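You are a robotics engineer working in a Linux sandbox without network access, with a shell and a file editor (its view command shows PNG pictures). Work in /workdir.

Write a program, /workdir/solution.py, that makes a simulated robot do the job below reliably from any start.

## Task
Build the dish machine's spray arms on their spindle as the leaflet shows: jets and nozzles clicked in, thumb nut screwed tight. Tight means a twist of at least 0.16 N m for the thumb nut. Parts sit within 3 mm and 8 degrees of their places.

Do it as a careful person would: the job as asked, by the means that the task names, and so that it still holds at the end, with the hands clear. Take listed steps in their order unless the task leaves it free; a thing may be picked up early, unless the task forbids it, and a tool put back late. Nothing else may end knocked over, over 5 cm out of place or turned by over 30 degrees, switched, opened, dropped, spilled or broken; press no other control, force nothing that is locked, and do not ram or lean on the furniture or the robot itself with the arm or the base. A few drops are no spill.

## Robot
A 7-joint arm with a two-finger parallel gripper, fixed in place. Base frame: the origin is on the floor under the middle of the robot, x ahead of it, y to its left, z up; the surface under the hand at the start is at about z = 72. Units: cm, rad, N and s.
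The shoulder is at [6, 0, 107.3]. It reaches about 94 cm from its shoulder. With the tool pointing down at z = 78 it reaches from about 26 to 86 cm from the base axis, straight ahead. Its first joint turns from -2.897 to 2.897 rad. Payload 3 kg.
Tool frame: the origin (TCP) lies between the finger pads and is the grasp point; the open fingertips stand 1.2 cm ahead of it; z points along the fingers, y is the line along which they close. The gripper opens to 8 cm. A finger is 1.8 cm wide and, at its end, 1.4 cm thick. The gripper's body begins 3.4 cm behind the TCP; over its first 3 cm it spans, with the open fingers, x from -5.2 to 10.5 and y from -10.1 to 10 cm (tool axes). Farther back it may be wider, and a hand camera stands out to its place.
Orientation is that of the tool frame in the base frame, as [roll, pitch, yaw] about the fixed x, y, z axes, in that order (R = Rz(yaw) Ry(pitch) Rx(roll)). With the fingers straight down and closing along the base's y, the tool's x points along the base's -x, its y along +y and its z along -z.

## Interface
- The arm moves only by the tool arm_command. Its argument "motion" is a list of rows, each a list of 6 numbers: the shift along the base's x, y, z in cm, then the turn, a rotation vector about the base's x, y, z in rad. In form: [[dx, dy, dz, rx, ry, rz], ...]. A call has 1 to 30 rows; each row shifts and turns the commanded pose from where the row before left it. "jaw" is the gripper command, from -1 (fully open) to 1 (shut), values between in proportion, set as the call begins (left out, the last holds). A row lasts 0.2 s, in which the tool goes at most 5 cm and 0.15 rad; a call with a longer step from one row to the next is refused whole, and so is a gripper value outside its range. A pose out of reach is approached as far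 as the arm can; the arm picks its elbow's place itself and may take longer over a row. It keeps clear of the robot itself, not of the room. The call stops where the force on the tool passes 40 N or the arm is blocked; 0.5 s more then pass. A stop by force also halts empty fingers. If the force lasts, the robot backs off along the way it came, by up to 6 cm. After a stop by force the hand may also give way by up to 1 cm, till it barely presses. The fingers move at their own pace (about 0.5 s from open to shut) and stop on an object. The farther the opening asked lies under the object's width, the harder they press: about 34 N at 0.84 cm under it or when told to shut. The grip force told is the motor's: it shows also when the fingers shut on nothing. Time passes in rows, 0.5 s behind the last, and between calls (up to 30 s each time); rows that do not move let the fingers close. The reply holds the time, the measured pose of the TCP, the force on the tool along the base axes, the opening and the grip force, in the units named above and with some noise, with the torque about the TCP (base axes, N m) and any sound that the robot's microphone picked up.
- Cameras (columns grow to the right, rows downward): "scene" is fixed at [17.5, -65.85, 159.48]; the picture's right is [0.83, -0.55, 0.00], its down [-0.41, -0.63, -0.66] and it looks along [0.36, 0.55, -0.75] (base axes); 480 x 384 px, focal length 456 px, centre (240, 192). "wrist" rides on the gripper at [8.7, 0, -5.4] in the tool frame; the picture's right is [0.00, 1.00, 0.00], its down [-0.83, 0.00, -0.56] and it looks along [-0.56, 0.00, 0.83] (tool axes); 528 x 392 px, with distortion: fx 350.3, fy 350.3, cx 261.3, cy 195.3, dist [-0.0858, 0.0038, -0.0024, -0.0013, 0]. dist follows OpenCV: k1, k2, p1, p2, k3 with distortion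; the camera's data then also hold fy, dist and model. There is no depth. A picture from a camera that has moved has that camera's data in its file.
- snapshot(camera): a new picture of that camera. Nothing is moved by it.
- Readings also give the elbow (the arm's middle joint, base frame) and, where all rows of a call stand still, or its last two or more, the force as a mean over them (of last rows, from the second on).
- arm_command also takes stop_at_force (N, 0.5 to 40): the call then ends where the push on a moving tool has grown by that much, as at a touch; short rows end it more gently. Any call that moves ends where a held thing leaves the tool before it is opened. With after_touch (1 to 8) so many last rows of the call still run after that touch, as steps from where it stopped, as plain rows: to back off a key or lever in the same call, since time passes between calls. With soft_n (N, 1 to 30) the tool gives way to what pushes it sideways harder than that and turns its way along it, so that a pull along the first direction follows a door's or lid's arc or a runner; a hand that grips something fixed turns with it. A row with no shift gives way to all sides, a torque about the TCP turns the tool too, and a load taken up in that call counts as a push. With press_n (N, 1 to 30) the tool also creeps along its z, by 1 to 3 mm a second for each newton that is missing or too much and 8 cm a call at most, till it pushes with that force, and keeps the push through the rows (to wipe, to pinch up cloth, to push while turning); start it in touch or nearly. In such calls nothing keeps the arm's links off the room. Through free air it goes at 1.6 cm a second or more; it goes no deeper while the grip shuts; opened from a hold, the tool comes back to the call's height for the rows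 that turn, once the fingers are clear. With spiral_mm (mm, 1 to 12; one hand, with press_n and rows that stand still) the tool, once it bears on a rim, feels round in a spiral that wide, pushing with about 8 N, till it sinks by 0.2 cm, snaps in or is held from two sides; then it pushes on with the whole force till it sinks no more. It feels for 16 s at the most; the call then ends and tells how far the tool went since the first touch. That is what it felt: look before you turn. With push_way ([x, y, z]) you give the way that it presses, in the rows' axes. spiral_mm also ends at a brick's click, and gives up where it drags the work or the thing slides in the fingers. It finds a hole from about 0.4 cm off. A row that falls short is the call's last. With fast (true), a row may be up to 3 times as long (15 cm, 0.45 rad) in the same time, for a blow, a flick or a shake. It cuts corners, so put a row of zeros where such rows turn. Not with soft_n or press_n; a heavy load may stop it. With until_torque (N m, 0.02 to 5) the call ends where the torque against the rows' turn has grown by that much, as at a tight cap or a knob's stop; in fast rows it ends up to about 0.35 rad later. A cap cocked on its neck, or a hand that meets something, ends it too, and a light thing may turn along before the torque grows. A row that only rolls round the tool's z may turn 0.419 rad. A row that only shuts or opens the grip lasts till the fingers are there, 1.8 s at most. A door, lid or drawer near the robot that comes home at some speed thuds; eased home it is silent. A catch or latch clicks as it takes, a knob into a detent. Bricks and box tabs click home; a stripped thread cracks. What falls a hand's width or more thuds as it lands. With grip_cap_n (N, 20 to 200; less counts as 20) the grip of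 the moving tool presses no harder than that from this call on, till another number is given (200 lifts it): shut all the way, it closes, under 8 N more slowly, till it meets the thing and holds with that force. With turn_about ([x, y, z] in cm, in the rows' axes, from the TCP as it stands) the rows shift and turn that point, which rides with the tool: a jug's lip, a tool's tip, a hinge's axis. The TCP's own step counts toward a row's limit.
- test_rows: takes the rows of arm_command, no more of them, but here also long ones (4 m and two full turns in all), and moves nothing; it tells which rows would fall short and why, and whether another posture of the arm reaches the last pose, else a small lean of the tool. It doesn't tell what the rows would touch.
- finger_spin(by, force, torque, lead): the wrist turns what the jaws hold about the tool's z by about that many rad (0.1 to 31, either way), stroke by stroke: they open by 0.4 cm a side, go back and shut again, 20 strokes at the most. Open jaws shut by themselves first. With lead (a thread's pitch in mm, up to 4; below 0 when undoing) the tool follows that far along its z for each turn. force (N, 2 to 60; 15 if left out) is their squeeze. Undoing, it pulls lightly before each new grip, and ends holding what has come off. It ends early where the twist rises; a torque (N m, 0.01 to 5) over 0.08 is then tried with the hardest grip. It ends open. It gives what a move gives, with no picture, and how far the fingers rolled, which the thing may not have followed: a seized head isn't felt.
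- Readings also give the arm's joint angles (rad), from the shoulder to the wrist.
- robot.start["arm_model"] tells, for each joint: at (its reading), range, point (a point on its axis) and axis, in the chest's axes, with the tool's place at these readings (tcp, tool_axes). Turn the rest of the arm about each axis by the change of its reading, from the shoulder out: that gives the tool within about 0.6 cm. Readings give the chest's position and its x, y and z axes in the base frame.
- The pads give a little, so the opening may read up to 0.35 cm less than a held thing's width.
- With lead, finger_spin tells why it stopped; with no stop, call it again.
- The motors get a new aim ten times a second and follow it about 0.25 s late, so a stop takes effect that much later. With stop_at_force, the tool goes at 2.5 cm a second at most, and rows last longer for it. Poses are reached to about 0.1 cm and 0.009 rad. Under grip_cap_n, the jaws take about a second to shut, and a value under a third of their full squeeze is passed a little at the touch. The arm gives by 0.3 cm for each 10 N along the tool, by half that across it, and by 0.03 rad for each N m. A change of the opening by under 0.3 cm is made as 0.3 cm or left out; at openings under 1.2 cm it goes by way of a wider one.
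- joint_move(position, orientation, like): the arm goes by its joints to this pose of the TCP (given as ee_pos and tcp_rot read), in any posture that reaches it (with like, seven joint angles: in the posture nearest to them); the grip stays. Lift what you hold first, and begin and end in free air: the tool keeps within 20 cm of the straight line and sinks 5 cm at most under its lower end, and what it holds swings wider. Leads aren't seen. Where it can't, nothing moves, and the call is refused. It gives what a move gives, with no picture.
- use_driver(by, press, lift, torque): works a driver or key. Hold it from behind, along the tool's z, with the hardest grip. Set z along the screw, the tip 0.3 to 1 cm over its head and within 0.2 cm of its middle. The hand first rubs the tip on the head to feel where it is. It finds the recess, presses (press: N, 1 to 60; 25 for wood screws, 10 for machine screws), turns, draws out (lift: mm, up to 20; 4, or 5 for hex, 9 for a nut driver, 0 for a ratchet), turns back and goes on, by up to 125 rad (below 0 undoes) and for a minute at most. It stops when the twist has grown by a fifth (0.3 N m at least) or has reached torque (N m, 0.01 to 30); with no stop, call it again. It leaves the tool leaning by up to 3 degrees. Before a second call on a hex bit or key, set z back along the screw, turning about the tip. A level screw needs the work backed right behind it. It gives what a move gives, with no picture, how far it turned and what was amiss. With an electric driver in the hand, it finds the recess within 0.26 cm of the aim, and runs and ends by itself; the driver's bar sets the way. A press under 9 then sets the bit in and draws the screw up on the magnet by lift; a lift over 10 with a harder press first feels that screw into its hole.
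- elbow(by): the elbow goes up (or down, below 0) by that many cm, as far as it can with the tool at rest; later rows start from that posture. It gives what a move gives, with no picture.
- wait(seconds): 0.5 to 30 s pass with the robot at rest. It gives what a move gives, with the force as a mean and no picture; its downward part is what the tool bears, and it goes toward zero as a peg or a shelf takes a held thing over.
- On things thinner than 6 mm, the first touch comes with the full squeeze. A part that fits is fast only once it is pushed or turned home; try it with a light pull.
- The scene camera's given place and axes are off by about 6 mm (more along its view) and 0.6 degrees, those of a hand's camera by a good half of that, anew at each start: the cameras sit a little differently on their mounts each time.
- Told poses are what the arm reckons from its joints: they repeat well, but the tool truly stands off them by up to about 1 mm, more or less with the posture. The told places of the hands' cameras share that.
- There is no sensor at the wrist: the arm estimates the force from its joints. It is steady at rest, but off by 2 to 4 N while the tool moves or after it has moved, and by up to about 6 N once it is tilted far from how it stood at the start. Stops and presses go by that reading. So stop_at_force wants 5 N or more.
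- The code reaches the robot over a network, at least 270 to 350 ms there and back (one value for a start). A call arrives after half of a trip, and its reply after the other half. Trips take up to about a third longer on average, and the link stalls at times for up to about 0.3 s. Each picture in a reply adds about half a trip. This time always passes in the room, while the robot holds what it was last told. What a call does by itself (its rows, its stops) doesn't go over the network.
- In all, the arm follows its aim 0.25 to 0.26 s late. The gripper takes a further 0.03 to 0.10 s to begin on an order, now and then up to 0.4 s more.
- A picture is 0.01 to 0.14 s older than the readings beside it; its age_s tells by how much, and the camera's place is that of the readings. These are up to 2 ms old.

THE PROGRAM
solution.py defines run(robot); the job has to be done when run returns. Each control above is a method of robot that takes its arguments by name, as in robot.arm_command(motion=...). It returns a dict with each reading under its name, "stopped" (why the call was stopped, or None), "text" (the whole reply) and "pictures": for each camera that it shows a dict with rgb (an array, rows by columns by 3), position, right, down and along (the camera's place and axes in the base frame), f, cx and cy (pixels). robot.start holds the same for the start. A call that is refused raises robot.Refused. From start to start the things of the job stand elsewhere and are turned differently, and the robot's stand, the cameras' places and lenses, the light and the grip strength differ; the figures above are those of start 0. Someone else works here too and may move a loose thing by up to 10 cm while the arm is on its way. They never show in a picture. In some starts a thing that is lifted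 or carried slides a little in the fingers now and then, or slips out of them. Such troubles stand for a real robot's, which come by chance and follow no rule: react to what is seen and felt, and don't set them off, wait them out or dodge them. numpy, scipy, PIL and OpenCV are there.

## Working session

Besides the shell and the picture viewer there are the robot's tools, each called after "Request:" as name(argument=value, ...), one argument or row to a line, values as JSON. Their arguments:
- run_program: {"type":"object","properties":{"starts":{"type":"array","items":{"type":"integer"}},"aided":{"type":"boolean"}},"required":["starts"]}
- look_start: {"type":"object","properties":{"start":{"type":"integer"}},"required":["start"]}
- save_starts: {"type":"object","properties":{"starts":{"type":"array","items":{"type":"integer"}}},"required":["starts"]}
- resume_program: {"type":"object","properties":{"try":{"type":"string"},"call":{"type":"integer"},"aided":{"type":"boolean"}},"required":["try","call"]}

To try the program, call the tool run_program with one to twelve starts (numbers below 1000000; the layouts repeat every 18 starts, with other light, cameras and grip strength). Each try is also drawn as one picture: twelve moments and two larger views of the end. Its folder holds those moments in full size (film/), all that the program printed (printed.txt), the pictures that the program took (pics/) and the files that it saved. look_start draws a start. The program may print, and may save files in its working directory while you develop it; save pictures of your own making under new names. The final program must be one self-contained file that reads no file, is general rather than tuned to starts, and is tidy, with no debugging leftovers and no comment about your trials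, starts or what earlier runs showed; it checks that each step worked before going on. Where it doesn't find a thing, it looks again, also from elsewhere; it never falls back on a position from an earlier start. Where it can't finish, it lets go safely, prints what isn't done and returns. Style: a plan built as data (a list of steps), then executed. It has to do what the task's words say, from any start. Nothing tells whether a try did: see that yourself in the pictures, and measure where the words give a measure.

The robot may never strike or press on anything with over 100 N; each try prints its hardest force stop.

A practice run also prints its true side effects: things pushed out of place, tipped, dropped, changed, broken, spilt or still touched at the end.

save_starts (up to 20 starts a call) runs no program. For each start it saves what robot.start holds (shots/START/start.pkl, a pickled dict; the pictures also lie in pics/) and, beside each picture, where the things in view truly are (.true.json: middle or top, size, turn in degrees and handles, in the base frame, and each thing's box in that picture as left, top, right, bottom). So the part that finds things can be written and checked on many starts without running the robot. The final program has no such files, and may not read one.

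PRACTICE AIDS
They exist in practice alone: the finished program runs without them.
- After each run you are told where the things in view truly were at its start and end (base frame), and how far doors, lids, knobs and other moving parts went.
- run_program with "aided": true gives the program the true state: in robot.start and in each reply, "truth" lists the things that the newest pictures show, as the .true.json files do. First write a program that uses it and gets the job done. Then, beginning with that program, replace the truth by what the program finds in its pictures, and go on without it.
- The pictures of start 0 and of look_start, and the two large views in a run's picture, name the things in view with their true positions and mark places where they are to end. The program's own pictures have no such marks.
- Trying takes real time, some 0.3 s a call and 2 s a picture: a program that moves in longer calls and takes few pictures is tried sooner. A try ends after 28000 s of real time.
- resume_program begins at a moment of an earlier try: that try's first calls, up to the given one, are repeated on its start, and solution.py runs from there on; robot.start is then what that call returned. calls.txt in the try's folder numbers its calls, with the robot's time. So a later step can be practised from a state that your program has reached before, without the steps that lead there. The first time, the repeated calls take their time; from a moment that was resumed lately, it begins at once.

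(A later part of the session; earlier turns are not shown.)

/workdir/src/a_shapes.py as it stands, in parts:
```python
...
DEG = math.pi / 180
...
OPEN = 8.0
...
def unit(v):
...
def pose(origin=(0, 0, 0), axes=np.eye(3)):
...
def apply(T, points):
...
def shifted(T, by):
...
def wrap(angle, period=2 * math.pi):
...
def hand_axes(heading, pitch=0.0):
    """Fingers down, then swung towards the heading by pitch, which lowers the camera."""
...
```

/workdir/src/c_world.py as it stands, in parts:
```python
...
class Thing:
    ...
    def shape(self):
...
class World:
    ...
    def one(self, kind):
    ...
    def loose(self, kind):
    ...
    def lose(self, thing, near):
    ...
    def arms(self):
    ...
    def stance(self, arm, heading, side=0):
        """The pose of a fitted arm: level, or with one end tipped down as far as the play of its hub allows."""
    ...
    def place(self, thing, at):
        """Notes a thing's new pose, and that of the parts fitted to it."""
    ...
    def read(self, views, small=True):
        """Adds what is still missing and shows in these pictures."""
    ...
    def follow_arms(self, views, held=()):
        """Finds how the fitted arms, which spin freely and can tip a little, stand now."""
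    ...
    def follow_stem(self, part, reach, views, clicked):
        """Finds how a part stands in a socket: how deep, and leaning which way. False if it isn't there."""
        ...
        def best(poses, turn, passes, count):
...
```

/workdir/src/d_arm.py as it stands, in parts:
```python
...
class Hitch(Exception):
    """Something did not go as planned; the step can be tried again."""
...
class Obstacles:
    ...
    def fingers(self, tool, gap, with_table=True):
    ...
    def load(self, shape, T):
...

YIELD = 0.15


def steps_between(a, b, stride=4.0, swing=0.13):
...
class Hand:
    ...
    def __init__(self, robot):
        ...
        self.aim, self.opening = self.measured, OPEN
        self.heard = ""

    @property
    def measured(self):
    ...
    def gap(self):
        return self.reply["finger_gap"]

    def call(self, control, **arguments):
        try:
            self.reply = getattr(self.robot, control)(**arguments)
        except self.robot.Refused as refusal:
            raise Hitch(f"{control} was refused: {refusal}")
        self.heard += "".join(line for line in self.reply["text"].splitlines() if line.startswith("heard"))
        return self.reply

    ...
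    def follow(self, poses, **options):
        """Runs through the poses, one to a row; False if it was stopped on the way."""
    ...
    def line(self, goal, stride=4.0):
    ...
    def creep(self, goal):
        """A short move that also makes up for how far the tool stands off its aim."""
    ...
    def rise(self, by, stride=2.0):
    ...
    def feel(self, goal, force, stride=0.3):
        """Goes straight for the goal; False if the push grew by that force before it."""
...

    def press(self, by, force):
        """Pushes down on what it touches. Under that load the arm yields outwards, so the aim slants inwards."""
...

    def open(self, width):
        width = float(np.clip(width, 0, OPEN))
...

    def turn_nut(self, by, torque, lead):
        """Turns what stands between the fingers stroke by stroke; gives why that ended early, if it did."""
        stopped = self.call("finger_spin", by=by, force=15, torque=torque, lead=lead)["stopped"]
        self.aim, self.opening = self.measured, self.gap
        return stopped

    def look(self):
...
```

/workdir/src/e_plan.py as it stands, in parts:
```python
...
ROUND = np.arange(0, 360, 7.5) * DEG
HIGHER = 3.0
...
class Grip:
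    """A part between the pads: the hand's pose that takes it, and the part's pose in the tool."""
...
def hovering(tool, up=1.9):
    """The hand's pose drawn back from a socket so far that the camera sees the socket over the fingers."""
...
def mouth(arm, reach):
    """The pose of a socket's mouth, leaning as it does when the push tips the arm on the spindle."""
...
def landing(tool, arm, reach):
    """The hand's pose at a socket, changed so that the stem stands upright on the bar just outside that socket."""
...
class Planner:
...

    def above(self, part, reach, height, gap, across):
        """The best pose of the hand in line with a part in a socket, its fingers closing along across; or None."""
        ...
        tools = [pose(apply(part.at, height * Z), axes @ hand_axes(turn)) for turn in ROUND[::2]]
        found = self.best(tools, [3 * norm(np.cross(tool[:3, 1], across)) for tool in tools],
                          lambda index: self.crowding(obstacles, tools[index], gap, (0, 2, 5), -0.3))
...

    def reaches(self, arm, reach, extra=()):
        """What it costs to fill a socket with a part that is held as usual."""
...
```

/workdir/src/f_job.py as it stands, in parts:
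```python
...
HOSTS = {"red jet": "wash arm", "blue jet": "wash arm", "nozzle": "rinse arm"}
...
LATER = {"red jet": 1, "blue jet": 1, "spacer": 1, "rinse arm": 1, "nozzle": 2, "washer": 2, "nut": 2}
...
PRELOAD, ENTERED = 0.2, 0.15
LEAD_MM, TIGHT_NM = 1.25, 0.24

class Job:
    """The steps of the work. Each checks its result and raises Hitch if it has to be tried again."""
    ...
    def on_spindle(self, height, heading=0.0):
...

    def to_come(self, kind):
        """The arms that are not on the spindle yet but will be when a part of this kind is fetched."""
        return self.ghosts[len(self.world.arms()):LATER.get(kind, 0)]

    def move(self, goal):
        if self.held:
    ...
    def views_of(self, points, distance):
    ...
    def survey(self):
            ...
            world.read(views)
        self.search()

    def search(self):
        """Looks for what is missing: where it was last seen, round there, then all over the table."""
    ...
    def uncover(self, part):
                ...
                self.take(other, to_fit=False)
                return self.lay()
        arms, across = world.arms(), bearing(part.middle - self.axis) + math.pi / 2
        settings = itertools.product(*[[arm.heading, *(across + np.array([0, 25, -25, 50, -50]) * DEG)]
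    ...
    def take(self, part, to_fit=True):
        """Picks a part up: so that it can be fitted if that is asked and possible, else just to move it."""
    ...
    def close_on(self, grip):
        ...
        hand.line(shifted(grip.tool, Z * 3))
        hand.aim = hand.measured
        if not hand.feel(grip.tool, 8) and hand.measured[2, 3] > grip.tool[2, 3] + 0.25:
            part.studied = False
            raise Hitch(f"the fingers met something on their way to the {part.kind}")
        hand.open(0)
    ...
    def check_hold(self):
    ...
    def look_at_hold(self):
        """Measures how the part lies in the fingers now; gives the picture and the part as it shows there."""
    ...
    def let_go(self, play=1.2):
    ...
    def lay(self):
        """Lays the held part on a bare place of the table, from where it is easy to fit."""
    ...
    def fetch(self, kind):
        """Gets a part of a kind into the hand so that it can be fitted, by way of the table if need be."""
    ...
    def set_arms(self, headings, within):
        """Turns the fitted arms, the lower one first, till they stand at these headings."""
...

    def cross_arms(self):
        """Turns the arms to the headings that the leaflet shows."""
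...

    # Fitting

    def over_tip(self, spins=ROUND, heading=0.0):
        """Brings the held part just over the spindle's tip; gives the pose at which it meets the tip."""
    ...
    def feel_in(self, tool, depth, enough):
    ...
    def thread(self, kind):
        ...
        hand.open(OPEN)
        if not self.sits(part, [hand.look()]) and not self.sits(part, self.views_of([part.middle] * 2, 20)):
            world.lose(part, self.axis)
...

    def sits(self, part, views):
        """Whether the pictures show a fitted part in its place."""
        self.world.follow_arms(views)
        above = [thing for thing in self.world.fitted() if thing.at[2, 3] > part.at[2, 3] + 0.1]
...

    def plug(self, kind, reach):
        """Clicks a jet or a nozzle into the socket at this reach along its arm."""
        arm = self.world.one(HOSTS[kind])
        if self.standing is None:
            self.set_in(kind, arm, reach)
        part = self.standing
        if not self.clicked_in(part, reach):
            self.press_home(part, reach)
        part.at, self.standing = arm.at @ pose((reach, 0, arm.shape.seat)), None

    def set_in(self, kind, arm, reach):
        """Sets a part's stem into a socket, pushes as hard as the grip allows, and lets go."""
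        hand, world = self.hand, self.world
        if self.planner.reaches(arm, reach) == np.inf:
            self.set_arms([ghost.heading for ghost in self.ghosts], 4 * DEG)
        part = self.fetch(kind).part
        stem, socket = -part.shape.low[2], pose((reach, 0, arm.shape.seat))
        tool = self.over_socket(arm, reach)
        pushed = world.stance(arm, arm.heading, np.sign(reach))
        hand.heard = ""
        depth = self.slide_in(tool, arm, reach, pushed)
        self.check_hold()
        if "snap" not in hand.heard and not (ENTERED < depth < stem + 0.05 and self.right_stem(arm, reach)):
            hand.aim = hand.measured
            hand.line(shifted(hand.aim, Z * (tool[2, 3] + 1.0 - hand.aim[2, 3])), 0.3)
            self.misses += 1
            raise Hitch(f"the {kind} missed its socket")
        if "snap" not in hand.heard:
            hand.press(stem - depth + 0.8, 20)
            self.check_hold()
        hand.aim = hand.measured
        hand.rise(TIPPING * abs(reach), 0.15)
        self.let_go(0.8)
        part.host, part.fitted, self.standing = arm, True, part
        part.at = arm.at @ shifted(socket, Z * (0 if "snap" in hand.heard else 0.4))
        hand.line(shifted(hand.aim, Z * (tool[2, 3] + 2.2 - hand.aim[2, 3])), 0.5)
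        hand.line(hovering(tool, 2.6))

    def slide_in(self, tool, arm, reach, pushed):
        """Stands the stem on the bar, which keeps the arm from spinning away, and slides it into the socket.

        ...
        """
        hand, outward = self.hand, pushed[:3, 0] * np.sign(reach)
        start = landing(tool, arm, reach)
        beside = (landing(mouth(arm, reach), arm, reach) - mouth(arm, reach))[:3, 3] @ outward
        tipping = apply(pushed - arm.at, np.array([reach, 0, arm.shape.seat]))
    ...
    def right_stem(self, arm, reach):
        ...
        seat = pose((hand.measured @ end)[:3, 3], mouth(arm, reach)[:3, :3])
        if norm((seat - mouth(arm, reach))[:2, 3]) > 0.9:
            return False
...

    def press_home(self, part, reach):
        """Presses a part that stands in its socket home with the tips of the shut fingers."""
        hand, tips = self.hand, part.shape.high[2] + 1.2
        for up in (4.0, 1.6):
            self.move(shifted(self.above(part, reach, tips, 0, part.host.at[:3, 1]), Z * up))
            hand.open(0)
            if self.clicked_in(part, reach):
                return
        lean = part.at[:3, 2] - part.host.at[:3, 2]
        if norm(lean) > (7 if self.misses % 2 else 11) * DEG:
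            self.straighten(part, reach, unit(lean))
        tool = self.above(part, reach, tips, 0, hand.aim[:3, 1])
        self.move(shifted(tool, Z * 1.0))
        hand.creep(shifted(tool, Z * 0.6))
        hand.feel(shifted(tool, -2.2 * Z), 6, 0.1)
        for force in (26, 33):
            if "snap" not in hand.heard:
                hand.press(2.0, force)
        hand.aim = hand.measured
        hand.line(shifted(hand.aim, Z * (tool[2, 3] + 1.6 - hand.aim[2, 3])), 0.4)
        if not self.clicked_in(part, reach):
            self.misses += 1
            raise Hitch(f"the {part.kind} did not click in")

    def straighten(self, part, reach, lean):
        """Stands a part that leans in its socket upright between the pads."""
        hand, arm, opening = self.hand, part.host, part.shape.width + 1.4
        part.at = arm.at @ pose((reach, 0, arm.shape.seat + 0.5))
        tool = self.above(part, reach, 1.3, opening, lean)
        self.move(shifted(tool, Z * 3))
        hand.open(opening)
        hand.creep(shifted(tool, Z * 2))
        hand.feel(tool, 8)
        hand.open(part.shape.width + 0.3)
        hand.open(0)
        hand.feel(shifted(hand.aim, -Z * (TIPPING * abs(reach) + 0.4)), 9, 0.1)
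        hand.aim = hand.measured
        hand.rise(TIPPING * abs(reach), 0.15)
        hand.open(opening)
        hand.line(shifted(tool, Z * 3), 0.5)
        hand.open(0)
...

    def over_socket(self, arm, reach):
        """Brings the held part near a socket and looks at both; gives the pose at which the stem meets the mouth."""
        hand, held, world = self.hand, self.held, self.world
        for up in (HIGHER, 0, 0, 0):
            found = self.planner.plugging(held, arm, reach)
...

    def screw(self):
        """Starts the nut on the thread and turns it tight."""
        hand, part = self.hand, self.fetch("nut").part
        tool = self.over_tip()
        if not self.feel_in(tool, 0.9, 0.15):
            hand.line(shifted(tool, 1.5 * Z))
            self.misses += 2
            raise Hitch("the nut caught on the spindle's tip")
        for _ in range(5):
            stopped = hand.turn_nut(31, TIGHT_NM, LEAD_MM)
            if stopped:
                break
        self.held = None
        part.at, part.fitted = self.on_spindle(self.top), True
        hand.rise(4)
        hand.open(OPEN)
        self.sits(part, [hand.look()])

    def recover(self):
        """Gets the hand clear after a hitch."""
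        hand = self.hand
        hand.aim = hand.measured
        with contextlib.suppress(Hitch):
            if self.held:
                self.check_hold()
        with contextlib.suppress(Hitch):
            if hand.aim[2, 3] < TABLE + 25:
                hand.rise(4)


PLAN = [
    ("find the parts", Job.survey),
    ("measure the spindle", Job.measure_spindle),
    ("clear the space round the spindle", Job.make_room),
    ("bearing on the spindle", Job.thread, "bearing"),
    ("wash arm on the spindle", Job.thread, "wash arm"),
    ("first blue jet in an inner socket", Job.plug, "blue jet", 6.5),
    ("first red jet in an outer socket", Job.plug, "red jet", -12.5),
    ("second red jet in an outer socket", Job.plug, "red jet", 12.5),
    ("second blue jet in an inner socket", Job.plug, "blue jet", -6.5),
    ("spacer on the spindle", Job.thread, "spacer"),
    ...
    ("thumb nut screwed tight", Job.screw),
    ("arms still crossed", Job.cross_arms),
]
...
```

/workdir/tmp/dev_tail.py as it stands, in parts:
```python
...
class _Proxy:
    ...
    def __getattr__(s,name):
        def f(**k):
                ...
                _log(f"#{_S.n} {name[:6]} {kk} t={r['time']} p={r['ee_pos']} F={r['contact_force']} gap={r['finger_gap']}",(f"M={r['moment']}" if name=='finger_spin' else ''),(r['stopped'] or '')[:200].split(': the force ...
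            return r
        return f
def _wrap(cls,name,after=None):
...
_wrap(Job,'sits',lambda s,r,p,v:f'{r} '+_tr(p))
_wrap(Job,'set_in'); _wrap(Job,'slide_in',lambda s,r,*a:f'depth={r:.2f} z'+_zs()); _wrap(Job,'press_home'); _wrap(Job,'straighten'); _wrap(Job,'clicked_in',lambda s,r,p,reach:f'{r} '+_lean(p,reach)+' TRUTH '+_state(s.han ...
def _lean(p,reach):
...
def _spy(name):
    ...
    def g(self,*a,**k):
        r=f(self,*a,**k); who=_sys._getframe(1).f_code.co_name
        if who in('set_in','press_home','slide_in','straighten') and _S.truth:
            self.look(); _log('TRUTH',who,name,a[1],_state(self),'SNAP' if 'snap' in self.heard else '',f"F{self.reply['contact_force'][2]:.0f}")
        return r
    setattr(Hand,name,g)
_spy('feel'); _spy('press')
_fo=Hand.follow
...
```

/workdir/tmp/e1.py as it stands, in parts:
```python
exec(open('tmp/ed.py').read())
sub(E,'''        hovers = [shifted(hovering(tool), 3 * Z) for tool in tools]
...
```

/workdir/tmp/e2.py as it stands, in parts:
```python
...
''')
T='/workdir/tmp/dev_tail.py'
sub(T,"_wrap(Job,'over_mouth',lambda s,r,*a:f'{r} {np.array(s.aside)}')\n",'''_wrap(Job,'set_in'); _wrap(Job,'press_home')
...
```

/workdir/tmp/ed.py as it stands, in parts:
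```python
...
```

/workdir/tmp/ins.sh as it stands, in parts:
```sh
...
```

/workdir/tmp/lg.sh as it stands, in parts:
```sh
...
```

```bash
cd /workdir && cp -r src src_v4 && cat > tmp/e3.py <<'EOF'
exec(open('tmp/ed.py').read())
# --- arm
sub(D,'YIELD = 0.15\n','YIELD, STIFFNESS = 0.15, 28.0\n')
sub(D,'''        self.heard = ""

''','''        self.snapped, self.idle = False, 0.0

''')
sub(D,'''        return self.reply["finger_gap"]

''','''        return self.reply["finger_gap"]

    @property
    def push(self):
        """How hard the tool bears down, reckoned from the reading that was last taken as idle."""
        return self.reply["contact_force"][2] - self.idle

''')
sub(D,'''        self.heard += "".join(line for line in self.reply["text"].splitlines() if line.startswith("heard"))
''','''        self.snapped |= any(line.startswith("heard") and "snap" in line for line in self.reply["text"].splitlines())
''')
cut(D,'    def press(self, by, force):','    def open(self, width):','''    def tare(self):
        self.idle = self.reply["contact_force"][2]

    def bear_down(self, force):
        """Goes down or up step by step till it pushes with this force; after a snap it goes no deeper.

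        Under the load the arm yields outwards, so the aim slants inwards.
        """
        slant = -YIELD * unit(self.aim[:3, 3] * (1, 1, 0)) - Z
        for _ in range(10):
            missing = force - self.push
            if abs(missing) < 2 or (missing > 0 and self.snapped):
                break
            if not self.follow([shifted(self.aim, slant * np.clip(missing / STIFFNESS, -0.5, 0.35))] * 2):
                break

''')
sub(D,'''gives why that ended early, if it did."""
        stopped = self.call("finger_spin", by=by, force=15, torque=torque, lead=lead)["stopped"]
''','''gives why that ended early, if it did."""
        stopped = self.call("finger_spin", by=by, force=15, torque=torque, lead=lead)["stopped"] or ""
''')
# --- plan
cut(E,'    def above(self, part, reach, height, gap, across):','        found = self.best(tools, [3 * norm','''    def above(self, part, axes, height, gap, across):
        """The best pose of the hand over a part, along these axes and with its fingers closing across; or None."""
        obstacles = self.obstacles(part)
        tools = [pose(apply(part.at, height * Z), axes @ hand_axes(turn)) for turn in ROUND[::2]]
''')
# --- job
sub(F,'LEAD_MM, TIGHT_NM = 1.25, 0.24','TOUCH_N, IN_GRIP_N, FLAT_N = 6, 27, 33\nLEAD_MM, TIGHT_NM = 1.25, 0.3')
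cut(F,'    def to_come(self, kind):','    def move(self, goal):','''    def to_come(self, kind):
        """The arms as they are to stand on the spindle when a part of this kind is fetched."""
        return self.ghosts[:LATER.get(kind, 0)]

''')
cut(F,'    def cross_arms(self):','    # Fitting','''    def cross_arms(self, within=3 * DEG):
        """Turns the arms to the headings that the leaflet shows."""
        self.set_arms([self.heading, self.heading + math.pi / 2], within)

''')
cut(F,'''        if not self.sits(part, [hand.look()]) and not''','''    def sits(self''','''        if not self.shows(part):
            world.lose(part, self.axis)
            raise Hitch(f"the {kind} does not show in its place")
        self.top += part.shape.high[2]

    def shows(self, part):
        """Whether a fitted part is seen in its place, from here or else from two other sides."""
        return self.sits(part, [self.hand.look()]) or self.sits(part, self.views_of([part.middle] * 2, 20))

''')
sub(F,'''        """Whether the pictures show a fitted part in its place."""\n''','')
cut(F,'    def plug(self, kind, reach):','    def slide_in(','''    def plug(self, kind, reach):
        """Clicks a jet or a nozzle into the socket at this reach along its arm."""
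        arm = self.world.one(HOSTS[kind])
        if self.standing is None:
            self.set_in(kind, arm, reach)
        part = self.standing
        if not self.clicked_in(part, reach):
            self.press_home(part, reach)
        part.at, self.standing = arm.at @ pose((reach, 0, arm.shape.seat)), None

    def set_in(self, kind, arm, reach):
        """Fetches a part, sets its stem into a socket and pushes it in."""
        hand = self.hand
        if self.planner.reaches(arm, reach) == np.inf:
            self.set_arms([ghost.heading for ghost in self.ghosts], 4 * DEG)
        part = self.fetch(kind).part
        tool = self.over_socket(arm, reach)
        hand.snapped = False
        depth = self.slide_in(tool, arm, reach)
        self.check_hold()
        if not hand.snapped and not (ENTERED < depth < 0.05 - part.shape.low[2] and self.right_stem(arm, reach)):
            hand.aim = hand.measured
            hand.line(shifted(hand.aim, Z * (tool[2, 3] + 1.0 - hand.aim[2, 3])), 0.3)
            self.misses += 1
            raise Hitch(f"the {kind} missed its socket")
        self.push_in(arm, reach)
        hand.line(shifted(hand.aim, Z * (tool[2, 3] + 2.2 - hand.aim[2, 3])), 0.5)
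        hand.line(hovering(tool, 2.6))

    def push_in(self, arm, reach):
        """Pushes the held part into its socket as hard as the grip allows, and lets go of it standing straight."""
        hand, part = self.hand, self.held.part
        hand.bear_down(IN_GRIP_N)
        hand.bear_down(TOUCH_N)
        self.check_hold()
        if not hand.snapped:
            self.right_stem(arm, reach)
            hand.bear_down(TOUCH_N)
        level_arm, tipped_arm = (self.world.stance(arm, arm.heading, side) for side in (0, np.sign(reach)))
        hand.aim = hand.measured
        hand.follow(steps_between(hand.aim, level_arm @ inv(tipped_arm) @ hand.aim, 0.15, 0.02))
        self.let_go(0.8)
        part.host, part.fitted, self.standing = arm, True, part
        part.at = arm.at @ pose((reach, 0, arm.shape.seat + (0 if hand.snapped else 0.4)))

''')
sub(F,'def slide_in(self, tool, arm, reach, pushed):','def slide_in(self, tool, arm, reach):')
sub(F,'''        hand, outward = self.hand, pushed[:3, 0] * np.sign(reach)
        start = landing(tool, arm, reach)
''','''        hand, pushed = self.hand, self.world.stance(arm, arm.heading, np.sign(reach))
        start, outward = landing(tool, arm, reach), pushed[:3, 0] * np.sign(reach)
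''')
sub(F,'''        hand.aim = hand.measured
        hand.feel(shifted(start, Z * (tipping[2] - 0.8)), 6, 0.1)
''','''        hand.aim = hand.measured
        hand.tare()
        hand.feel(shifted(start, Z * (tipping[2] - 0.8)), TOUCH_N, 0.1)
''')
sub(F,'if norm((seat - mouth(arm, reach))[:2, 3]) > 0.9:','if arm.score > 0.5 and norm((seat - mouth(arm, reach))[:2, 3]) > 0.9:')
cut(F,'    def press_home(self','    def over_socket(','''    def press_home(self, part, reach):
        """Presses a part that stands in its socket home with the tips of the shut fingers."""
        hand, arm, tips = self.hand, part.host, part.shape.high[2] + 1.2
        for up in (4.0, 1.6):
            self.move(shifted(self.above(part, mouth(arm, reach), tips, 0, arm.at[:3, 1]), Z * up))
            hand.open(0)
            self.clicked_in(part, reach)
        if norm(part.at[:3, 2] - arm.at[:3, 2]) > (7 if self.misses % 2 else 11) * DEG:
            self.straighten(part, reach)
            if self.clicked_in(part, reach):
                return
        tool = self.above(part, mouth(arm, reach), tips, 0, hand.aim[:3, 1])
        self.move(shifted(tool, Z * 1.0))
        hand.creep(shifted(tool, Z * 0.6))
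        hand.tare()
        hand.feel(shifted(tool, -2.2 * Z), TOUCH_N, 0.1)
        hand.bear_down(FLAT_N)
        pressed = hand.push > FLAT_N - 4
        hand.bear_down(TOUCH_N)
        hand.aim = hand.measured
        hand.line(shifted(hand.aim, Z * (tool[2, 3] + 1.6 - hand.aim[2, 3])), 0.4)
        if not self.clicked_in(part, reach, pressed and self.misses > 1):
            self.misses += 1
            raise Hitch(f"the {part.kind} did not click in")

    def straighten(self, part, reach):
        """Takes hold of a part just as it leans in its socket, and pushes it in straight."""
        hand, opening = self.hand, part.shape.width + 1.4
        tool = self.above(part, part.at, 1.3, opening, unit(np.cross(part.at[:3, 2], Z)))
        self.move(shifted(tool, Z * 3))
        hand.open(opening)
        hand.creep(shifted(tool, Z * 2))
        hand.feel(tool, 8)
        hand.tare()
        hand.open(part.shape.width + 0.3)
        hand.open(0)
        self.held, self.standing = Grip(part, tool, inv(hand.measured) @ part.at, part.shape.width), None
        part.host, part.fitted, arm = None, False, part.host
        hand.bear_down(TOUCH_N)
        self.right_stem(arm, reach)
        self.push_in(arm, reach)
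        hand.line(shifted(hand.aim, Z * 3), 0.5)
        hand.open(0)

    def above(self, part, frame, height, gap, across):
        tool = self.planner.above(part, frame[:3, :3], height, gap, across)
        if tool is None:
            raise Hitch(f"the fingers have no room over the {part.kind}")
        return tool

    def clicked_in(self, part, reach, pressed=False):
        """Looks how a part stands in its socket. It is home if it snapped and sits low, or lies flush once pressed."""
        world, views, snapped = self.world, [self.hand.look()], self.hand.snapped
        world.follow_arms(views)
        if not world.follow_stem(part, reach, views, snapped):
            views = self.views_of([part.middle] * 2, 18)
            world.follow_arms(views)
            if not world.follow_stem(part, reach, views, snapped):
                self.standing = None
                world.lose(part, part.middle)
                raise Hitch(f"the {part.kind} has fallen out of its socket")
        proud = (inv(part.host.at) @ part.at)[2, 3] - part.host.shape.seat
        return proud < 0.45 if snapped else pressed and proud < 0.1

''')
sub(F,'''        hand, held, world = self.hand, self.held, self.world
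        for up in (HIGHER''','''        held, world = self.held, self.world
        for up in (HIGHER''')
sub(F,'''                self.lay()
                raise Hitch(f"the socket for the''','''                self.set_arms([ghost.heading for ghost in self.ghosts], 4 * DEG)
                raise Hitch(f"the socket for the''')
cut(F,'    def screw(self):','    def recover(self):','''    def screw(self):
        """Starts the nut on the thread and turns it tight."""
        hand, headings = self.hand, np.array([arm.heading for arm in self.world.arms()])
        self.fetch("nut")
        if abs(wrap(headings - [arm.heading for arm in self.world.arms()], math.pi)).max() > 5 * DEG:
            self.cross_arms()
        grip = self.fetch("nut")
        part, tool = grip.part, self.over_tip()
        if not self.feel_in(tool, 0.9, 0.15):
            hand.line(shifted(tool, 1.5 * Z))
            self.misses += 2
            raise Hitch("the nut caught on the spindle's tip")
        tight = "torque asked" in self.spin_nut(31, TIGHT_NM, LEAD_MM)
        self.held, tool = None, hand.aim
        part.at, part.fitted = self.on_spindle(self.top), True
        hand.rise(4)
        hand.open(OPEN)
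        if not (tight and self.shows(part)):
            self.unscrew(grip, tool)
            raise Hitch("the nut did not run down tight")

    def spin_nut(self, by, torque, lead):
        """Turns the nut on and on till something stops that; gives the reason."""
        stops = (self.hand.turn_nut(by, torque, lead) for _ in range(5))
        return next(filter(None, stops), "")

    def unscrew(self, grip, tool):
        """Takes a nut that has not run down properly off the spindle again."""
        hand = self.hand
        self.move(shifted(tool, 3 * Z))
        hand.open(grip.opening)
        hand.feel(tool, 8)
        self.spin_nut(-31, 2 * TIGHT_NM, -LEAD_MM)
        hand.open(0)
        if hand.feel(shifted(hand.aim, 3 * Z), 12):
            self.held, grip.part.fitted = grip, False
            self.look_at_hold()
        else:
            hand.open(grip.opening)

''')
sub(F,'("arms still crossed", Job.cross_arms),','("arms still crossed", Job.cross_arms, 6 * DEG),')
# --- dev tail
T='/workdir/tmp/dev_tail.py'
sub(T,"""        if who in('set_in','press_home','slide_in','straighten') and _S.truth:
            self.look(); _log('TRUTH',who,name,a[1],_state(self),'SNAP' if 'snap' in self.heard else '',f"F{self.reply['contact_force'][2]:.0f}")""",
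"""        if who in('set_in','push_in','press_home','slide_in','straighten') and _S.truth:
            self.look(); _log('TRUTH',who,name,a[-1] if name=='bear_down' else a[1],_state(self),'SNAP' if self.snapped else '',f"F{self.push:.0f}",_zs() if name=='bear_down' else '')""")
sub(T,"_spy('press')","_spy('bear_down')")
sub(T,"    return r\nHand.follow=_follow","    if _sys._getframe(1).f_code.co_name=='bear_down': _S.zs=_S.__dict__.get('zs','')+f' {self.push:.0f}'\n    return r\nHand.follow=_follow")
sub(T,"lambda s,r,p,reach:f'{r} '+_lean(p,reach)+' TRUTH '","lambda s,r,p,reach,*a:f'{r} '+_lean(p,reach)+' TRUTH '")
EOF
python tmp/e3.py && python tmp/undef.py | grep -v "unused local"; grep -n "heard\|def wrap" -A1 src/*.py | head -20; grep -n "def lose" -A12 src/c_world.py; grep -n "def riders" -A4 src/c_world.py; grep -n "def loose" -A4 src/c_world.py; grep -n "def missing" -A8 src/c_world.py
```

```text
unused globals {'SAVE', 'RESUME', 'run', 'RESUME_N'}
unused methods []
long lines [942, 986, 1456, 2201]
src/a_shapes.py:70:def wrap(angle, period=2 * math.pi):
src/a_shapes.py-71-    return (angle + period / 2) % period - period / 2
--
src/d_arm.py:175:        self.snapped |= any(line.startswith("heard") and "snap" in line for line in self.reply["text"].splitlines())
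src/d_arm.py-176-        return self.reply
136:    def lose(self, thing, near):
137-        self.things.remove(thing)
138-        self.last_seen = np.r_[near[:2], TABLE]
139-
140-    def arms(self):
141-        return [thing for thing in self.fitted() if thing.shape.sockets]
142-
143-    def riders(self, arm):
144-        return [thing for thing in self.things if thing.host is arm]
145-
146-    def stance(self, arm, heading, side=0):
147-        """The pose of a fitted arm: level, or with one end tipped down as far as the play of its hub allows."""
148-        tip = nudged(np.eye(4), np.r_[0, 0, 0, Y * TIPPING * side], arm.shape.pivot * (side, 1, 1))
143:    def riders(self, arm):
144-        return [thing for thing in self.things if thing.host is arm]
145-
146-    def stance(self, arm, heading, side=0):
147-        """The pose of a fitted arm: level, or with one end tipped down as far as the play of its hub allows."""
130:    def loose(self, kind):
131-        return [thing for thing in self.all(kind) if not thing.fitted]
132-
133-    def fitted(self):
134-        return [thing for thing in self.things if thing.fitted]
169:    def missing(self):
170-        return [kind for kind, (_, _, count) in KINDS.items() if len(self.all(kind)) < count]
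171-
172-    def ground(self, xy):
173-        """The height of what a part at these places rests on."""
174-        height = np.full(xy.shape[:-1], TABLE)
175-        for rack in self.all("rack"):
176-            local = (xy - rack.at[:2, 3]) @ rack.at[:2, :2]
177-            height[(abs(local) < RACK.high[:2]).all(-1)] += RACK.high[2]
```

```bash
cd /workdir && cat > tmp/e4.py <<'EOF'
exec(open('tmp/ed.py').read())
sub(F,'''            hand.open(0)
            self.clicked_in(part, reach)
        if norm(part.at''','''            hand.open(0)
            if self.clicked_in(part, reach):
                return
        hand.snapped = False
        if norm(part.at''')
cut(F,'''        if hand.feel(shifted(hand.aim, 3 * Z), 12):''','    def recover(self):','''        self.held, grip.part.fitted = grip, False
        if not hand.feel(shifted(hand.aim, 3 * Z), 12):
            self.let_go()
            self.world.lose(grip.part, self.axis)

''')
sub(F,'''                self.search()
            self.take(min(self.world.loose(kind)''','''                self.search()
            self.take(min(self.world.loose(kind)''')
EOF
python tmp/e4.py && echo "PLAN=PLAN[:15]; TRIES=5" > tmp/hk10.py && python tmp/build.py save resume 017_start26 273 hook tmp/hk10.py
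```

```text
try 017_start26 call 272
2397 lines
```

Request:
resume_program(
  try="017_start26",
  call=272,
  aided=true,
)

```text
start 26: the program ran to its end; ended at 1456 s after 404 calls; force stops 0; side effects: none; picture: runs/034_start26/film.png
truly, at the start (base frame, cm): arm bearing middle [49.8, 19.1, 72.5], turned 116.0 degrees; wash arm middle [62.7, 5.8, 73.2], turned -170.0 degrees; arm spacer middle [71.7, 15.9, 73.1], turned -65.0 degrees; rinse arm middle [44.5, -27.8, 73.0], turned 64.0 degrees; thrust washer middle [65.3, -31.0, 74.8], turned -90.0 degrees; red jet middle [51.4, 36.7, 73.0], turned 42.0 degrees; blue jet middle [64.4, 38.8, 73.0], turned 125.0 degrees; blue jet middle [76.4, 20.6, 73.0], turned 175.0 degrees; red jet middle [54.1, -2.5, 73.0], turned 149.0 degrees; rinse nozzle middle [54.8, -7.7, 72.7], turned -125.0 degrees; rinse nozzle middle [70.7, -14.3, 72.7], turned 0.0 degrees; rinse nozzle middle [78.0, -21.4, 72.7], turned -86.0 degrees; rinse nozzle middle [72.7, -33.6, 72.7], turned 71.0 degrees; thumb nut middle [68.4, -39.9, 72.8], turned -30.0 degrees
truly, at the end (base frame, cm): wash arm middle [66.5, -1.1, 77.7], turned 71.0 degrees; arm spacer middle [66.5, -1.0, 80.0], turned -128.0 degrees; rinse arm middle [66.5, -1.1, 82.1], turned -110.0 degrees; thrust washer middle [65.3, -31.0, 74.8], turned -90.0 degrees; red jet middle [62.4, -12.9, 78.6], turned 170.0 degrees; blue jet middle [68.6, 5.1, 78.6], turned 160.0 degrees; blue jet middle [64.3, -7.2, 78.6], turned 168.0 degrees; red jet middle [70.6, 10.7, 78.6], turned 86.0 degrees; rinse nozzle middle [68.3, 4.1, 82.9], turned 92.0 degrees; rinse nozzle middle [70.2, 9.3, 83.0], turned 116.0 degrees; rinse nozzle middle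 [62.7, -11.4, 82.9], turned -134.0 degrees; rinse nozzle middle [64.6, -6.2, 82.9], turned 156.0 degrees; thumb nut middle [68.4, -39.9, 72.8], turned -30.0 degrees; jet rack middle [62.5, 25.0, 73.2], turned -90.0 degrees; spray arm leaflet middle [91.4, -9.9, 85.3], turned -87.0 degrees; nozzle rack middle [62.5, -27.0, 73.3], turned -90.0 degrees
second nozzle in the rinse arm: the arm did not get through: stopped in row 5: the held thing left the tool; t
fourth nozzle in the rinse arm: the arm did not get through: stopped in row 10: the held thing left the tool; 
fourth nozzle in the rinse arm: the nozzle has fallen out of its socket
fourth nozzle in the rinse arm: there is no way to grip the nozzle
The spray arms are built.
```

```bash
cd /workdir && bash tmp/ins.sh 034_start26; grep -n "held thing left" runs/034_start26/log.txt | cut -c1-330
```

```text
>> nozzle -11.0
!! HITCH set_in the arm did not get through: stopped in row 5: the held thing left the tool; the commanded pose is now the measured one
>> nozzle -11.0
 over p-87 rel=50 
slide_in feel 6 t0 a4 y-134 r11.81 tan-0.14 in0.04 F5 
slide_in feel 7 t5 a5 y-135 r11.03 tan0.14 in0.13 F4 
= slide_in depth=0.30 z 17 7 6 3 
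righted True t7 a4 y-134 r11.10 tan0.02 in0.29
push_in bear_down 27 t10 a6 y-135 r11.10 tan0.21 in0.45 F26 8 14 16 18 21 24 26
push_in bear_down 6 t9 a5 y-135 r11.10 tan0.21 in0.42 F7 16 10 9 7
righted True t18 a5 y-134 r11.18 tan0.23 in0.42
push_in bear_down 6 t18 a5 y-134 r11.18 tan0.23 in0.42 F7 
= clicked_in False in=0.38 lean r6 t10 s=0.72 t14 a0 y-134 r11.04 tan0.23 in0.37 
= clicked_in False in=0.22 lean r6 t12 s=0.77 t14 a0 y-134 r11.04 tan0.23 in0.37 
= clicked_in False in=0.15 lean r6 t12 s=0.79 t14 a0 y-134 r11.04 tan0.23 in0.37 
> straighten nozzle@[74.06 7.12 83.42] tilt=14 s=0.79 | err=[0.06 0.02 0.12] ttilt=14 tyaw=92.0 -11.0
straighten feel 8 t14 a0 y-134 r11.04 tan0.23 in0.37 F3 
straighten bear_down 6 t13 a5 y-134 r11.11 tan0.30 in0.22 F5 -2 0 2 3 4 4 5
righted True t3 a5 y-134 r11.03 tan-0.05 in0.23
push_in bear_down 27 t4 a6 y-134 r10.96 tan0.02 in0.67 SNAP F13 9 12 14 13
push_in bear_down 6 t4 a6 y-134 r10.96 tan0.02 in0.67 SNAP F7 10 7
= clicked_in True in=0.66 lean r-3 t-2 s=0.83 t5 a0 y-133 r10.89 tan-0.10 in0.67 
>> nozzle 11.0
 over p-89 rel=0 
slide_in feel 6 t0 a5 y-133 r12.03 tan0.00 in-0.06 F4 
slide_in feel 7 t1 a5 y-132 r10.97 tan-0.08 in0.13 F5 
= slide_in depth=0.28 z 12 10 4 4 5 4 2 
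righted True t4 a5 y-132 r11.11 tan-0.09 in0.12
push_in bear_down 27 t5 a5 y-133 r11.03 tan-0.10 in0.83 SNAP F9 8 11 9
push_in bear_down 6 t5 a5 y-133 r10.97 tan-0.03 in0.84 SNAP F8 8
= clicked_in True in=0.74 lean r-1 t0 s=0.91 t2 a0 y-133 r10.89 tan-0.10 in0.77 
>> nozzle -5.5
!! HITCH set_in the arm did not get through: stopped in row 10: the held thing left the tool; the commanded pose is now the measured one
>> nozzle -5.5
 over p-85 rel=77 
slide_in feel 6 t1 a4 y-134 r6.37 tan0.03 in0.02 F4 
slide_in feel 7 t1 a4 y-134 r5.52 tan0.05 in0.18 F4 
= slide_in depth=0.25 z 17 10 5 4 2 
righted True t4 a4 y-134 r5.59 tan-0.03 in0.18
push_in bear_down 27 t5 a5 y-134 r5.52 tan0.05 in0.51 F26 8 13 18 18 24 26
push_in bear_down 6 t5 a4 y-134 r5.59 tan0.11 in0.48 F6 17 8 6
righted True t14 a4 y-134 r5.51 tan-0.24 in0.38
push_in bear_down 6 t14 a4 y-134 r5.51 tan-0.24 in0.38 F6 
!! HITCH clicked_in the nozzle has fallen out of its socket
>> nozzle -5.5
!! HITCH set_in there is no way to grip the nozzle
>> nozzle -5.5
 over p-81 rel=75 
slide_in feel 6 t0 a4 y-113 r6.41 tan0.00 in0.02 F0 
slide_in feel 7 t1 a4 y-111 r5.48 tan-0.04 in0.19 F2 
= slide_in depth=0.22 z 17 15 9 5 4 4 2 
righted True t4 a4 y-112 r5.57 tan0.09 in0.18
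push_in bear_down 27 t6 a5 y-112 r5.57 tan0.09 in0.51 F26 6 10 14 17 24 26
push_in bear_down 6 t5 a4 y-111 r5.57 tan-0.00 in0.58 F7 16 9 7
righted True t5 a4 y-111 r5.57 tan-0.00 in0.58
push_in bear_down 6 t5 a4 y-111 r5.57 tan-0.00 in0.58 F7 
= clicked_in False in=0.43 lean r0 t3 s=0.80 t2 a0 y-111 r5.44 tan0.05 in0.47 
= clicked_in False in=0.39 lean r0 t2 s=0.78 t2 a0 y-111 r5.44 tan0.05 in0.47 
= clicked_in False in=0.27 lean r-3 t2 s=0.78 t2 a0 y-111 r5.44 tan0.05 in0.47 
press_home feel 6 t3 a4 y-111 r5.54 tan0.09 in0.48 F3 
press_home bear_down 33 t5 a4 y-111 r5.54 tan0.09 in0.78 SNAP F9 6 9
press_home bear_down 6 t4 a4 y-110 r5.54 tan-0.01 in0.78 SNAP F7 9 7
= clicked_in True in=0.69 lean r1 t1 s=0.85 t1 a0 y-110 r5.50 tan0.09 in0.77 
20:      #281 arm_co {'motion': 7} t=638.7 p=[42.42, 27.76, 78.06] F=[-1.9, 3.6, 0.0] gap=0.0  stopped in row 5: the held thing left the tool; the commanded pose is now the measured one 
21:      !! HITCH take the arm did not get through: stopped in row 5: the held thing left the tool; the commanded pose is now the measured one
22:    !! HITCH set_in the arm did not get through: stopped in row 5: the held thing left the tool; the commanded pose is now the measured one
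23:  !! HITCH plug the arm did not get through: stopped in row 5: the held thing left the tool; the commanded pose is now the measured one
24:second nozzle in the rinse arm: the arm did not get through: stopped in row 5: the held thing left the tool; the commanded pose is now the measured one
277:      #433 arm_co {'motion': 26} t=898.5 p=[53.48, 24.51, 88.42] F=[-2.0, 1.0, 0.8] gap=0.0  stopped in row 10: the held thing left the tool; the commanded pose is now the measured one ['heard: thud']
278:      !! HITCH over_socket the arm did not get through: stopped in row 10: the held thing left the tool; the commanded pose is now the measured one
279:    !! HITCH set_in the arm did not get through: stopped in row 10: the held thing left the tool; the commanded pose is now the measured one
280:  !! HITCH plug the arm did not get through: stopped in row 10: the held thing left the tool; the commanded pose is now the measured one
281:fourth nozzle in the rinse arm: the arm did not get through: stopped in row 10: the held thing left the tool; the commanded pose is now the measured one
```

```bash
cd /workdir && L=runs/034_start26/log.txt; grep -n "= slide_in" $L | cut -c1-60; n=$(grep -n "= slide_in" $L | head -1 | cut -d: -f1); W=190 bash tmp/lg.sh 034_start26 $((n-20)) $((n+42)); echo ......; n=$(grep -n "= slide_in" $L | sed -n 3p | cut -d: -f1); W=190 bash tmp/lg.sh 034_start26 $((n)) $((n+34)) | grep -v "^#"; grep -n "def fit_held" -A22 src/*.py
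```

```text
73:      = slide_in depth=0.30 z 17 7 6 3 (0.1s)
219:      = slide_in depth=0.28 z 12 10 4 4 5 4 2 (0.1s)
369:      = slide_in depth=0.25 z 17 10 5 4 2 (0.1s)
610:      = slide_in depth=0.22 z 17 15 9 5 4 4 2 (0.1s)
= look_at_hold o=[-1.07 -0.01 0.66] pitch=-84.6 y=-0.00 nozzle@[73.44 11.77 87.59] tilt=4 s=0.80 | err=[0.04 0.07 0.19] ttilt=4 tyaw=96.0 (0.2s)
= follow_arms wash arm s=0.79 yaw=-46.1 | err=[-0. -0.06 0.01] ttilt=0 tyaw=134.0; rinse arm s=0.61 yaw=-134.0 | err=[ 0.03 -0.01 -0.04] ttilt=0 tyaw=-134.0 (0.2s)
#296 {m5} p=[73.34, 12.25, 85.4] F=[-3.0, -2.9, -0.5] gap=1.37 
= look_at_hold o=[-1.06 -0. 0.66] pitch=-84.7 y=-0.00 nozzle@[73.41 11.7 84.63] tilt=4 s=0.84 | err=[0.01 0.1 0.13] ttilt=4 tyaw=96.0 (0.2s)
= follow_arms wash arm s=0.78 yaw=-46.1 | err=[ 0.02 -0.06 0. ] ttilt=0 tyaw=134.0; rinse arm s=0.62 yaw=-134.0 | err=[ 0.08 0.01 -0.03] ttilt=0 tyaw=-134.0 (0.2s)
= over_socket [74.24 7.59 84.31] head=98 pitch=-87 ERR rel=50 (1.4s)
#298 {m5} p=[74.65, 8.26, 85.53] F=[-2.3, -1.2, 0.8] gap=1.37 
#299 {m3} p=[74.78, 8.18, 85.29] F=[0.4, -1.0, -0.5] gap=1.37 
#300 {m3} p=[74.74, 8.13, 84.92] F=[-1.2, -1.1, -1.4] gap=1.37 
#301 {m21, safnp.int64(6)} p=[74.77, 8.03, 83.8] F=[-0.2, -0.2, 3.2] gap=1.37 stopped in row 14 
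TRUTH slide_in feel 6 t0 a4 y-134 r11.81 tan-0.14 in0.04 F5 
#303 {m2} p=[74.76, 8.09, 83.77] F=[-3.2, -2.0, 4.1] gap=1.37 
#304 {m8} p=[74.13, 7.64, 83.72] F=[-0.6, -1.8, 1.8] gap=1.37 
#305 {m1} p=[74.13, 7.64, 83.72] F=[-0.6, -1.7, 2.2] gap=1.37 
#306 {m1} p=[74.09, 7.65, 83.69] F=[1.5, 0.6, 2.2] gap=1.37 
#307 {m14, safnp.int64(7)} p=[74.15, 7.6, 83.57] F=[-1.7, -0.2, 2.3] gap=1.37 stopped in row 7 
TRUTH slide_in feel 7 t5 a5 y-135 r11.03 tan0.14 in0.13 F4 
= slide_in depth=0.30 z 17 7 6 3 (0.1s)
= look_at_hold o=[-1.05 -0. 0.68] pitch=-83.4 y=-0.00 nozzle@[74.21 7.06 82.82] tilt=2 s=0.65 | err=[0.01 0.16 0.12] ttilt=5 tyaw=94.0 (0.2s)
= follow_arms wash arm s=0.69 yaw=-46.2 | err=[ 0.09 -0.01 0.01] ttilt=0 tyaw=134.0; rinse arm s=0.50 yaw=-134.6 | err=[ 0.02 0.01 -0.04] ttilt=5 tyaw=-135.0 (0.2s)
#310 {m4} p=[74.22, 7.66, 83.58] F=[1.9, 0.5, 3.6] gap=1.37 
TRUTH righted True t7 a4 y-134 r11.10 tan0.02 in0.29
= right_stem None (0.3s)
#312 {m2} p=[74.26, 7.66, 83.49] F=[2.1, -0.3, 7.0] gap=1.37 
#313 {m2} p=[74.22, 7.67, 83.36] F=[0.9, -0.4, 12.7] gap=1.37 
#314 {m2} p=[74.23, 7.63, 83.06] F=[1.1, 0.9, 14.5] gap=1.37 
#315 {m2} p=[74.22, 7.68, 82.8] F=[1.8, 1.9, 17.0] gap=1.37 
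#316 {m2} p=[74.17, 7.75, 82.59] F=[1.7, 2.8, 19.6] gap=1.37 
#317 {m2} p=[74.18, 7.74, 82.55] F=[2.1, 2.3, 22.9] gap=1.37 
#318 {m2} p=[74.18, 7.73, 82.53] F=[1.9, 2.1, 24.5] gap=1.37 
TRUTH push_in bear_down 27 t10 a6 y-135 r11.10 tan0.21 in0.45 F26 8 14 16 18 21 24 26
#320 {m2} p=[74.18, 7.73, 82.6] F=[2.9, 3.3, 15.0] gap=1.37 
#321 {m2} p=[74.17, 7.74, 82.68] F=[1.8, 1.9, 9.0] gap=1.37 
#322 {m2} p=[74.16, 7.76, 82.72] F=[2.2, 2.9, 7.2] gap=1.37 
#323 {m2} p=[74.18, 7.76, 82.81] F=[1.6, 1.4, 5.9] gap=1.37 
TRUTH push_in bear_down 6 t9 a5 y-135 r11.10 tan0.21 in0.42 F7 16 10 9 7
= look_at_hold o=[-0.85 -0.01 0.87] pitch=-93.8 y=-0.00 nozzle@[74.26 6.94 82.26] tilt=9 s=0.50 | err=[ 0.06 -0.06 -0.14] ttilt=9 tyaw=93.0 (0.2s)
= follow_arms wash arm s=0.70 yaw=-46.1 | err=[ 0.1 -0.03 0.02] ttilt=0 tyaw=134.0; rinse arm s=0.53 yaw=-134.3 | err=[ 0.02 -0.02 -0.05] ttilt=5 tyaw=-135.0 (0.2s)
#326 {m9} p=[74.09, 8.02, 82.69] F=[0.5, 0.8, 5.4] gap=1.37 
TRUTH righted True t18 a5 y-134 r11.18 tan0.23 in0.42
= right_stem None (0.4s)
TRUTH push_in bear_down 6 t18 a5 y-134 r11.18 tan0.23 in0.42 F7 
#329 {m5} p=[74.05, 7.96, 83.16] F=[2.2, 2.6, 0.8] gap=1.37 
#330 {m1, jaw: np.float64(0.44)} p=[74.06, 7.96, 83.14] F=[-0.9, -0.6, 0.5] gap=2.27 
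#331 {m9} p=[73.88, 7.83, 86.28] F=[0.1, -1.7, 1.0] gap=2.27 
#332 {m3} p=[74.04, 7.95, 86.47] F=[-1.4, -1.7, 1.6] gap=2.27 
#333 {m4} p=[73.54, 13.06, 86.89] F=[-1.0, -2.8, -0.1] gap=2.27 
= follow_arms wash arm s=0.80 yaw=-46.2 | err=[ 0.13 -0.06 -0. ] ttilt=0 tyaw=134.0; rinse arm s=0.61 yaw=-134.1 | err=[-0.01 -0.06 -0.02] ttilt=0 tyaw=-134.0 (0.2s)
= follow_stem True in=0.38 lean r6 t10 s=0.72 (0.2s)
= clicked_in False in=0.38 lean r6 t10 s=0.72 TRUTH t14 a0 y-134 r11.04 tan0.23 in0.37 (0.4s)
> press_home nozzle@[74.07 7.06 83.2 ] tilt=12 s=0.72 | err=[ 0.07 -0.04 -0.1 ] ttilt=14 tyaw=92.0 -11.0
#335 {m17} p=[74.01, 7.54, 89.51] F=[-2.5, 1.3, 1.8] gap=2.27 
......
= slide_in depth=0.25 z 17 10 5 4 2 (0.1s)
= look_at_hold o=[-1.03 -0.01 0.62] pitch=-84.6 y=-0.00 nozzle@[70.31 3.03 83.22] tilt=0 s=0.66 | err=[0.01 0.03 0.02] ttilt=1 tyaw=-67.0 (0.2s)
= follow_arms wash arm s=0.69 yaw=-46.2 | err=[ 0.16 -0.02 -0.01] ttilt=0 tyaw=134.0; rinse arm s=0.57 yaw=-134.0 | err=[ 0.02 0.03 -0.04] ttilt=4 tyaw=-134.0 (0.8s)
TRUTH righted True t4 a4 y-134 r5.59 tan-0.03 in0.18
= right_stem None (1.0s)
TRUTH push_in bear_down 27 t5 a5 y-134 r5.52 tan0.05 in0.51 F26 8 13 18 18 24 26
TRUTH push_in bear_down 6 t5 a4 y-134 r5.59 tan0.11 in0.48 F6 17 8 6
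= look_at_hold o=[-0.76 -0.01 1.14] pitch=-68.6 y=-0.00 nozzle@[70.58 2.77 82.73] tilt=17 s=0.49 | err=[ 0.28 -0.33 -0.17] ttilt=5 tyaw=-65.0 (0.2s)
= follow_arms wash arm s=0.62 yaw=-46.1 | err=[ 0.16 -0.03 -0. ] ttilt=0 tyaw=134.0; rinse arm s=0.53 yaw=-134.5 | err=[ 0.02 0.05 -0.04] ttilt=4 tyaw=-134.0 (0.9s)
TRUTH righted True t14 a4 y-134 r5.51 tan-0.24 in0.38
= right_stem None (1.1s)
TRUTH push_in bear_down 6 t14 a4 y-134 r5.51 tan-0.24 in0.38 F6 
src/b_vision.py:275:def fit_held(view, shape, hold):
src/b_vision.py-276-    """How a part lies between the pads, as (score, pose in the tool): as it did before, unless it clearly slid.
src/b_vision.py-277-
src/b_vision.py-278-    One picture tells little about depth, so the part is taken to slide along the fingers or across the line of sight.
src/b_vision.py-279-    """
src/b_vision.py-280-    pivot = apply(hold, Z * np.mean(shape.band))
src/b_vision.py-281-    slide = Z if abs(hold[2, 2]) > 0.7 else unit(np.cross(pivot - view.eye.mount[:3, 3], -Y))
src/b_vision.py-282-    axes = np.c_[np.cross(Y, slide), Y, slide]
src/b_vision.py-283-
src/b_vision.py-284-    def refined(start, shift, turn, passes):
src/b_vision.py-285-        def moved(x):
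src/b_vision.py-286-            return nudged(start, np.r_[axes @ x[:3], x[3:]], pivot)
src/b_vision.py-287-        slack = [0.03, 0.02, shift, 0.01, turn, 0.1 if shape.sockets else 0.01]
src/b_vision.py-288-        found = moved(adjust([(view, shape, lambda x: inv(view.eye.mount) @ moved(x))], slack, passes))
src/b_vision.py-289-        return edge_score([view], shape, view.tool @ found), found
src/b_vision.py-290-    kept = refined(hold, 0.08, 0.03, FINE)
src/b_vision.py-291-    slid = max((refined(nudged(hold, np.r_[slide * shift, Y * turn], pivot), 0.3, 0.2, [(0.35, False)] + FINE)
src/b_vision.py-292-                for shift in (0, 0.4, -0.4, 0.8) for turn in (0, 0.25, -0.25)), key=FIRST)
src/b_vision.py-293-    return slid if slid[0] > kept[0] + 0.12 else kept
src/b_vision.py-294-
src/b_vision.py-295-
src/b_vision.py-296-def pad_shape():
src/b_vision.py-297-    rows = [(start + s * (end - start), unit(end - start), out)
```

```bash
cd /workdir && export OMP_NUM_THREADS=1 && cat > tmp/tl.py <<'EOF'
import sys,glob,pickle,numpy as np
for r in sys.argv[1:]:
    fs=sorted(glob.glob(f'/workdir/runs/{r}*/v[0-9]*.pkl'),key=lambda f:int(f.split('/v')[-1][:-4]))
    last={}
    for f in fs:
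        t=pickle.load(open(f,'rb'))['truth'] or []
        arms={x['name']:x for x in t if 'arm' in x['name']}
        row=[]
        for x in t:
            if x['name']=='rinse nozzle' and x['centre'][2]>82 and 'rinse arm' in arms:
                a=arms['rinse arm']; y=np.radians(a['yaw']); v=np.array(x['centre'])-a['centre']; rr=v[0]*np.cos(y)+v[1]*np.sin(y); tt=-v[0]*np.sin(y)+v[1]*np.cos(y)
                if abs(tt)<.4 and a['tilt']==0 and x['centre'][2]<83.1: row.append((round(rr*2)/2,x['tilt'],x['centre'][2]))
        row=sorted(row)
        if row!=last and row: print(f.split('/')[-1],row); last=row
EOF
python tmp/tl.py 034_start26 | tail -25; ls runs/032_start187 | head -5;  python tmp/tl.py 032_start187 | tail -25
```

```text
v295.pkl [(5.5, 0, 82.9)]
v371.pkl [(-11.0, 5, 83.0)]
v384.pkl [(-11.0, 5, 83.0), (5.5, 0, 82.9)]
v415.pkl [(-11.0, 4, 83.0), (5.5, 0, 82.9), (11.0, 2, 82.9)]
v420.pkl [(-11.0, 4, 83.0), (11.0, 2, 82.9)]
v470.pkl [(-11.0, 4, 83.0), (5.5, 0, 82.9), (11.0, 2, 82.9)]
v508.pkl [(-11.0, 3, 83.0), (5.5, 0, 82.9), (11.0, 1, 82.9)]
v522.pkl [(-11.0, 3, 83.0), (11.0, 1, 82.9)]
v528.pkl [(-11.0, 3, 83.0), (5.5, 0, 82.9), (11.0, 1, 82.9)]
v541.pkl [(-11.0, 3, 83.0), (11.0, 1, 82.9)]
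v554.pkl [(-11.0, 3, 83.0), (5.5, 0, 82.9), (11.0, 1, 82.9)]
v588.pkl [(-11.0, 3, 83.0), (11.0, 1, 82.9)]
v616.pkl [(-11.0, 3, 83.0), (5.5, 0, 82.9), (11.0, 1, 82.9)]
v656.pkl [(-11.0, 2, 83.0), (5.5, 0, 82.9), (11.0, 1, 82.9)]
v659.pkl [(-11.0, 2, 83.0), (11.0, 1, 82.9)]
v676.pkl [(-11.0, 2, 83.0), (-5.5, 1, 82.9), (11.0, 1, 82.9)]
calls.txt
ck000.pkl
ck012.pkl
ck016.pkl
ck089.pkl
v388.pkl [(-5.5, 0, 82.9)]
v494.pkl [(-5.5, 0, 82.9), (11.0, 2, 82.9)]
v532.pkl [(-11.0, 7, 82.9), (-5.5, 0, 82.9), (11.0, 2, 82.9)]
v555.pkl [(-11.0, 6, 82.9), (-5.5, 0, 82.9), (11.0, 2, 82.9)]
v657.pkl [(-11.0, 5, 82.9), (-5.5, 0, 82.9), (11.0, 1, 82.9)]
v681.pkl [(-11.0, 4, 82.9), (-5.5, 0, 82.9), (11.0, 1, 82.9)]
v713.pkl [(-11.0, 3, 82.9), (-5.5, 0, 82.9), (5.5, 1, 82.9), (11.0, 1, 82.9)]
v745.pkl [(-11.0, 2, 82.9), (-5.5, 0, 82.9), (5.5, 1, 82.9), (11.0, 1, 82.9)]
```

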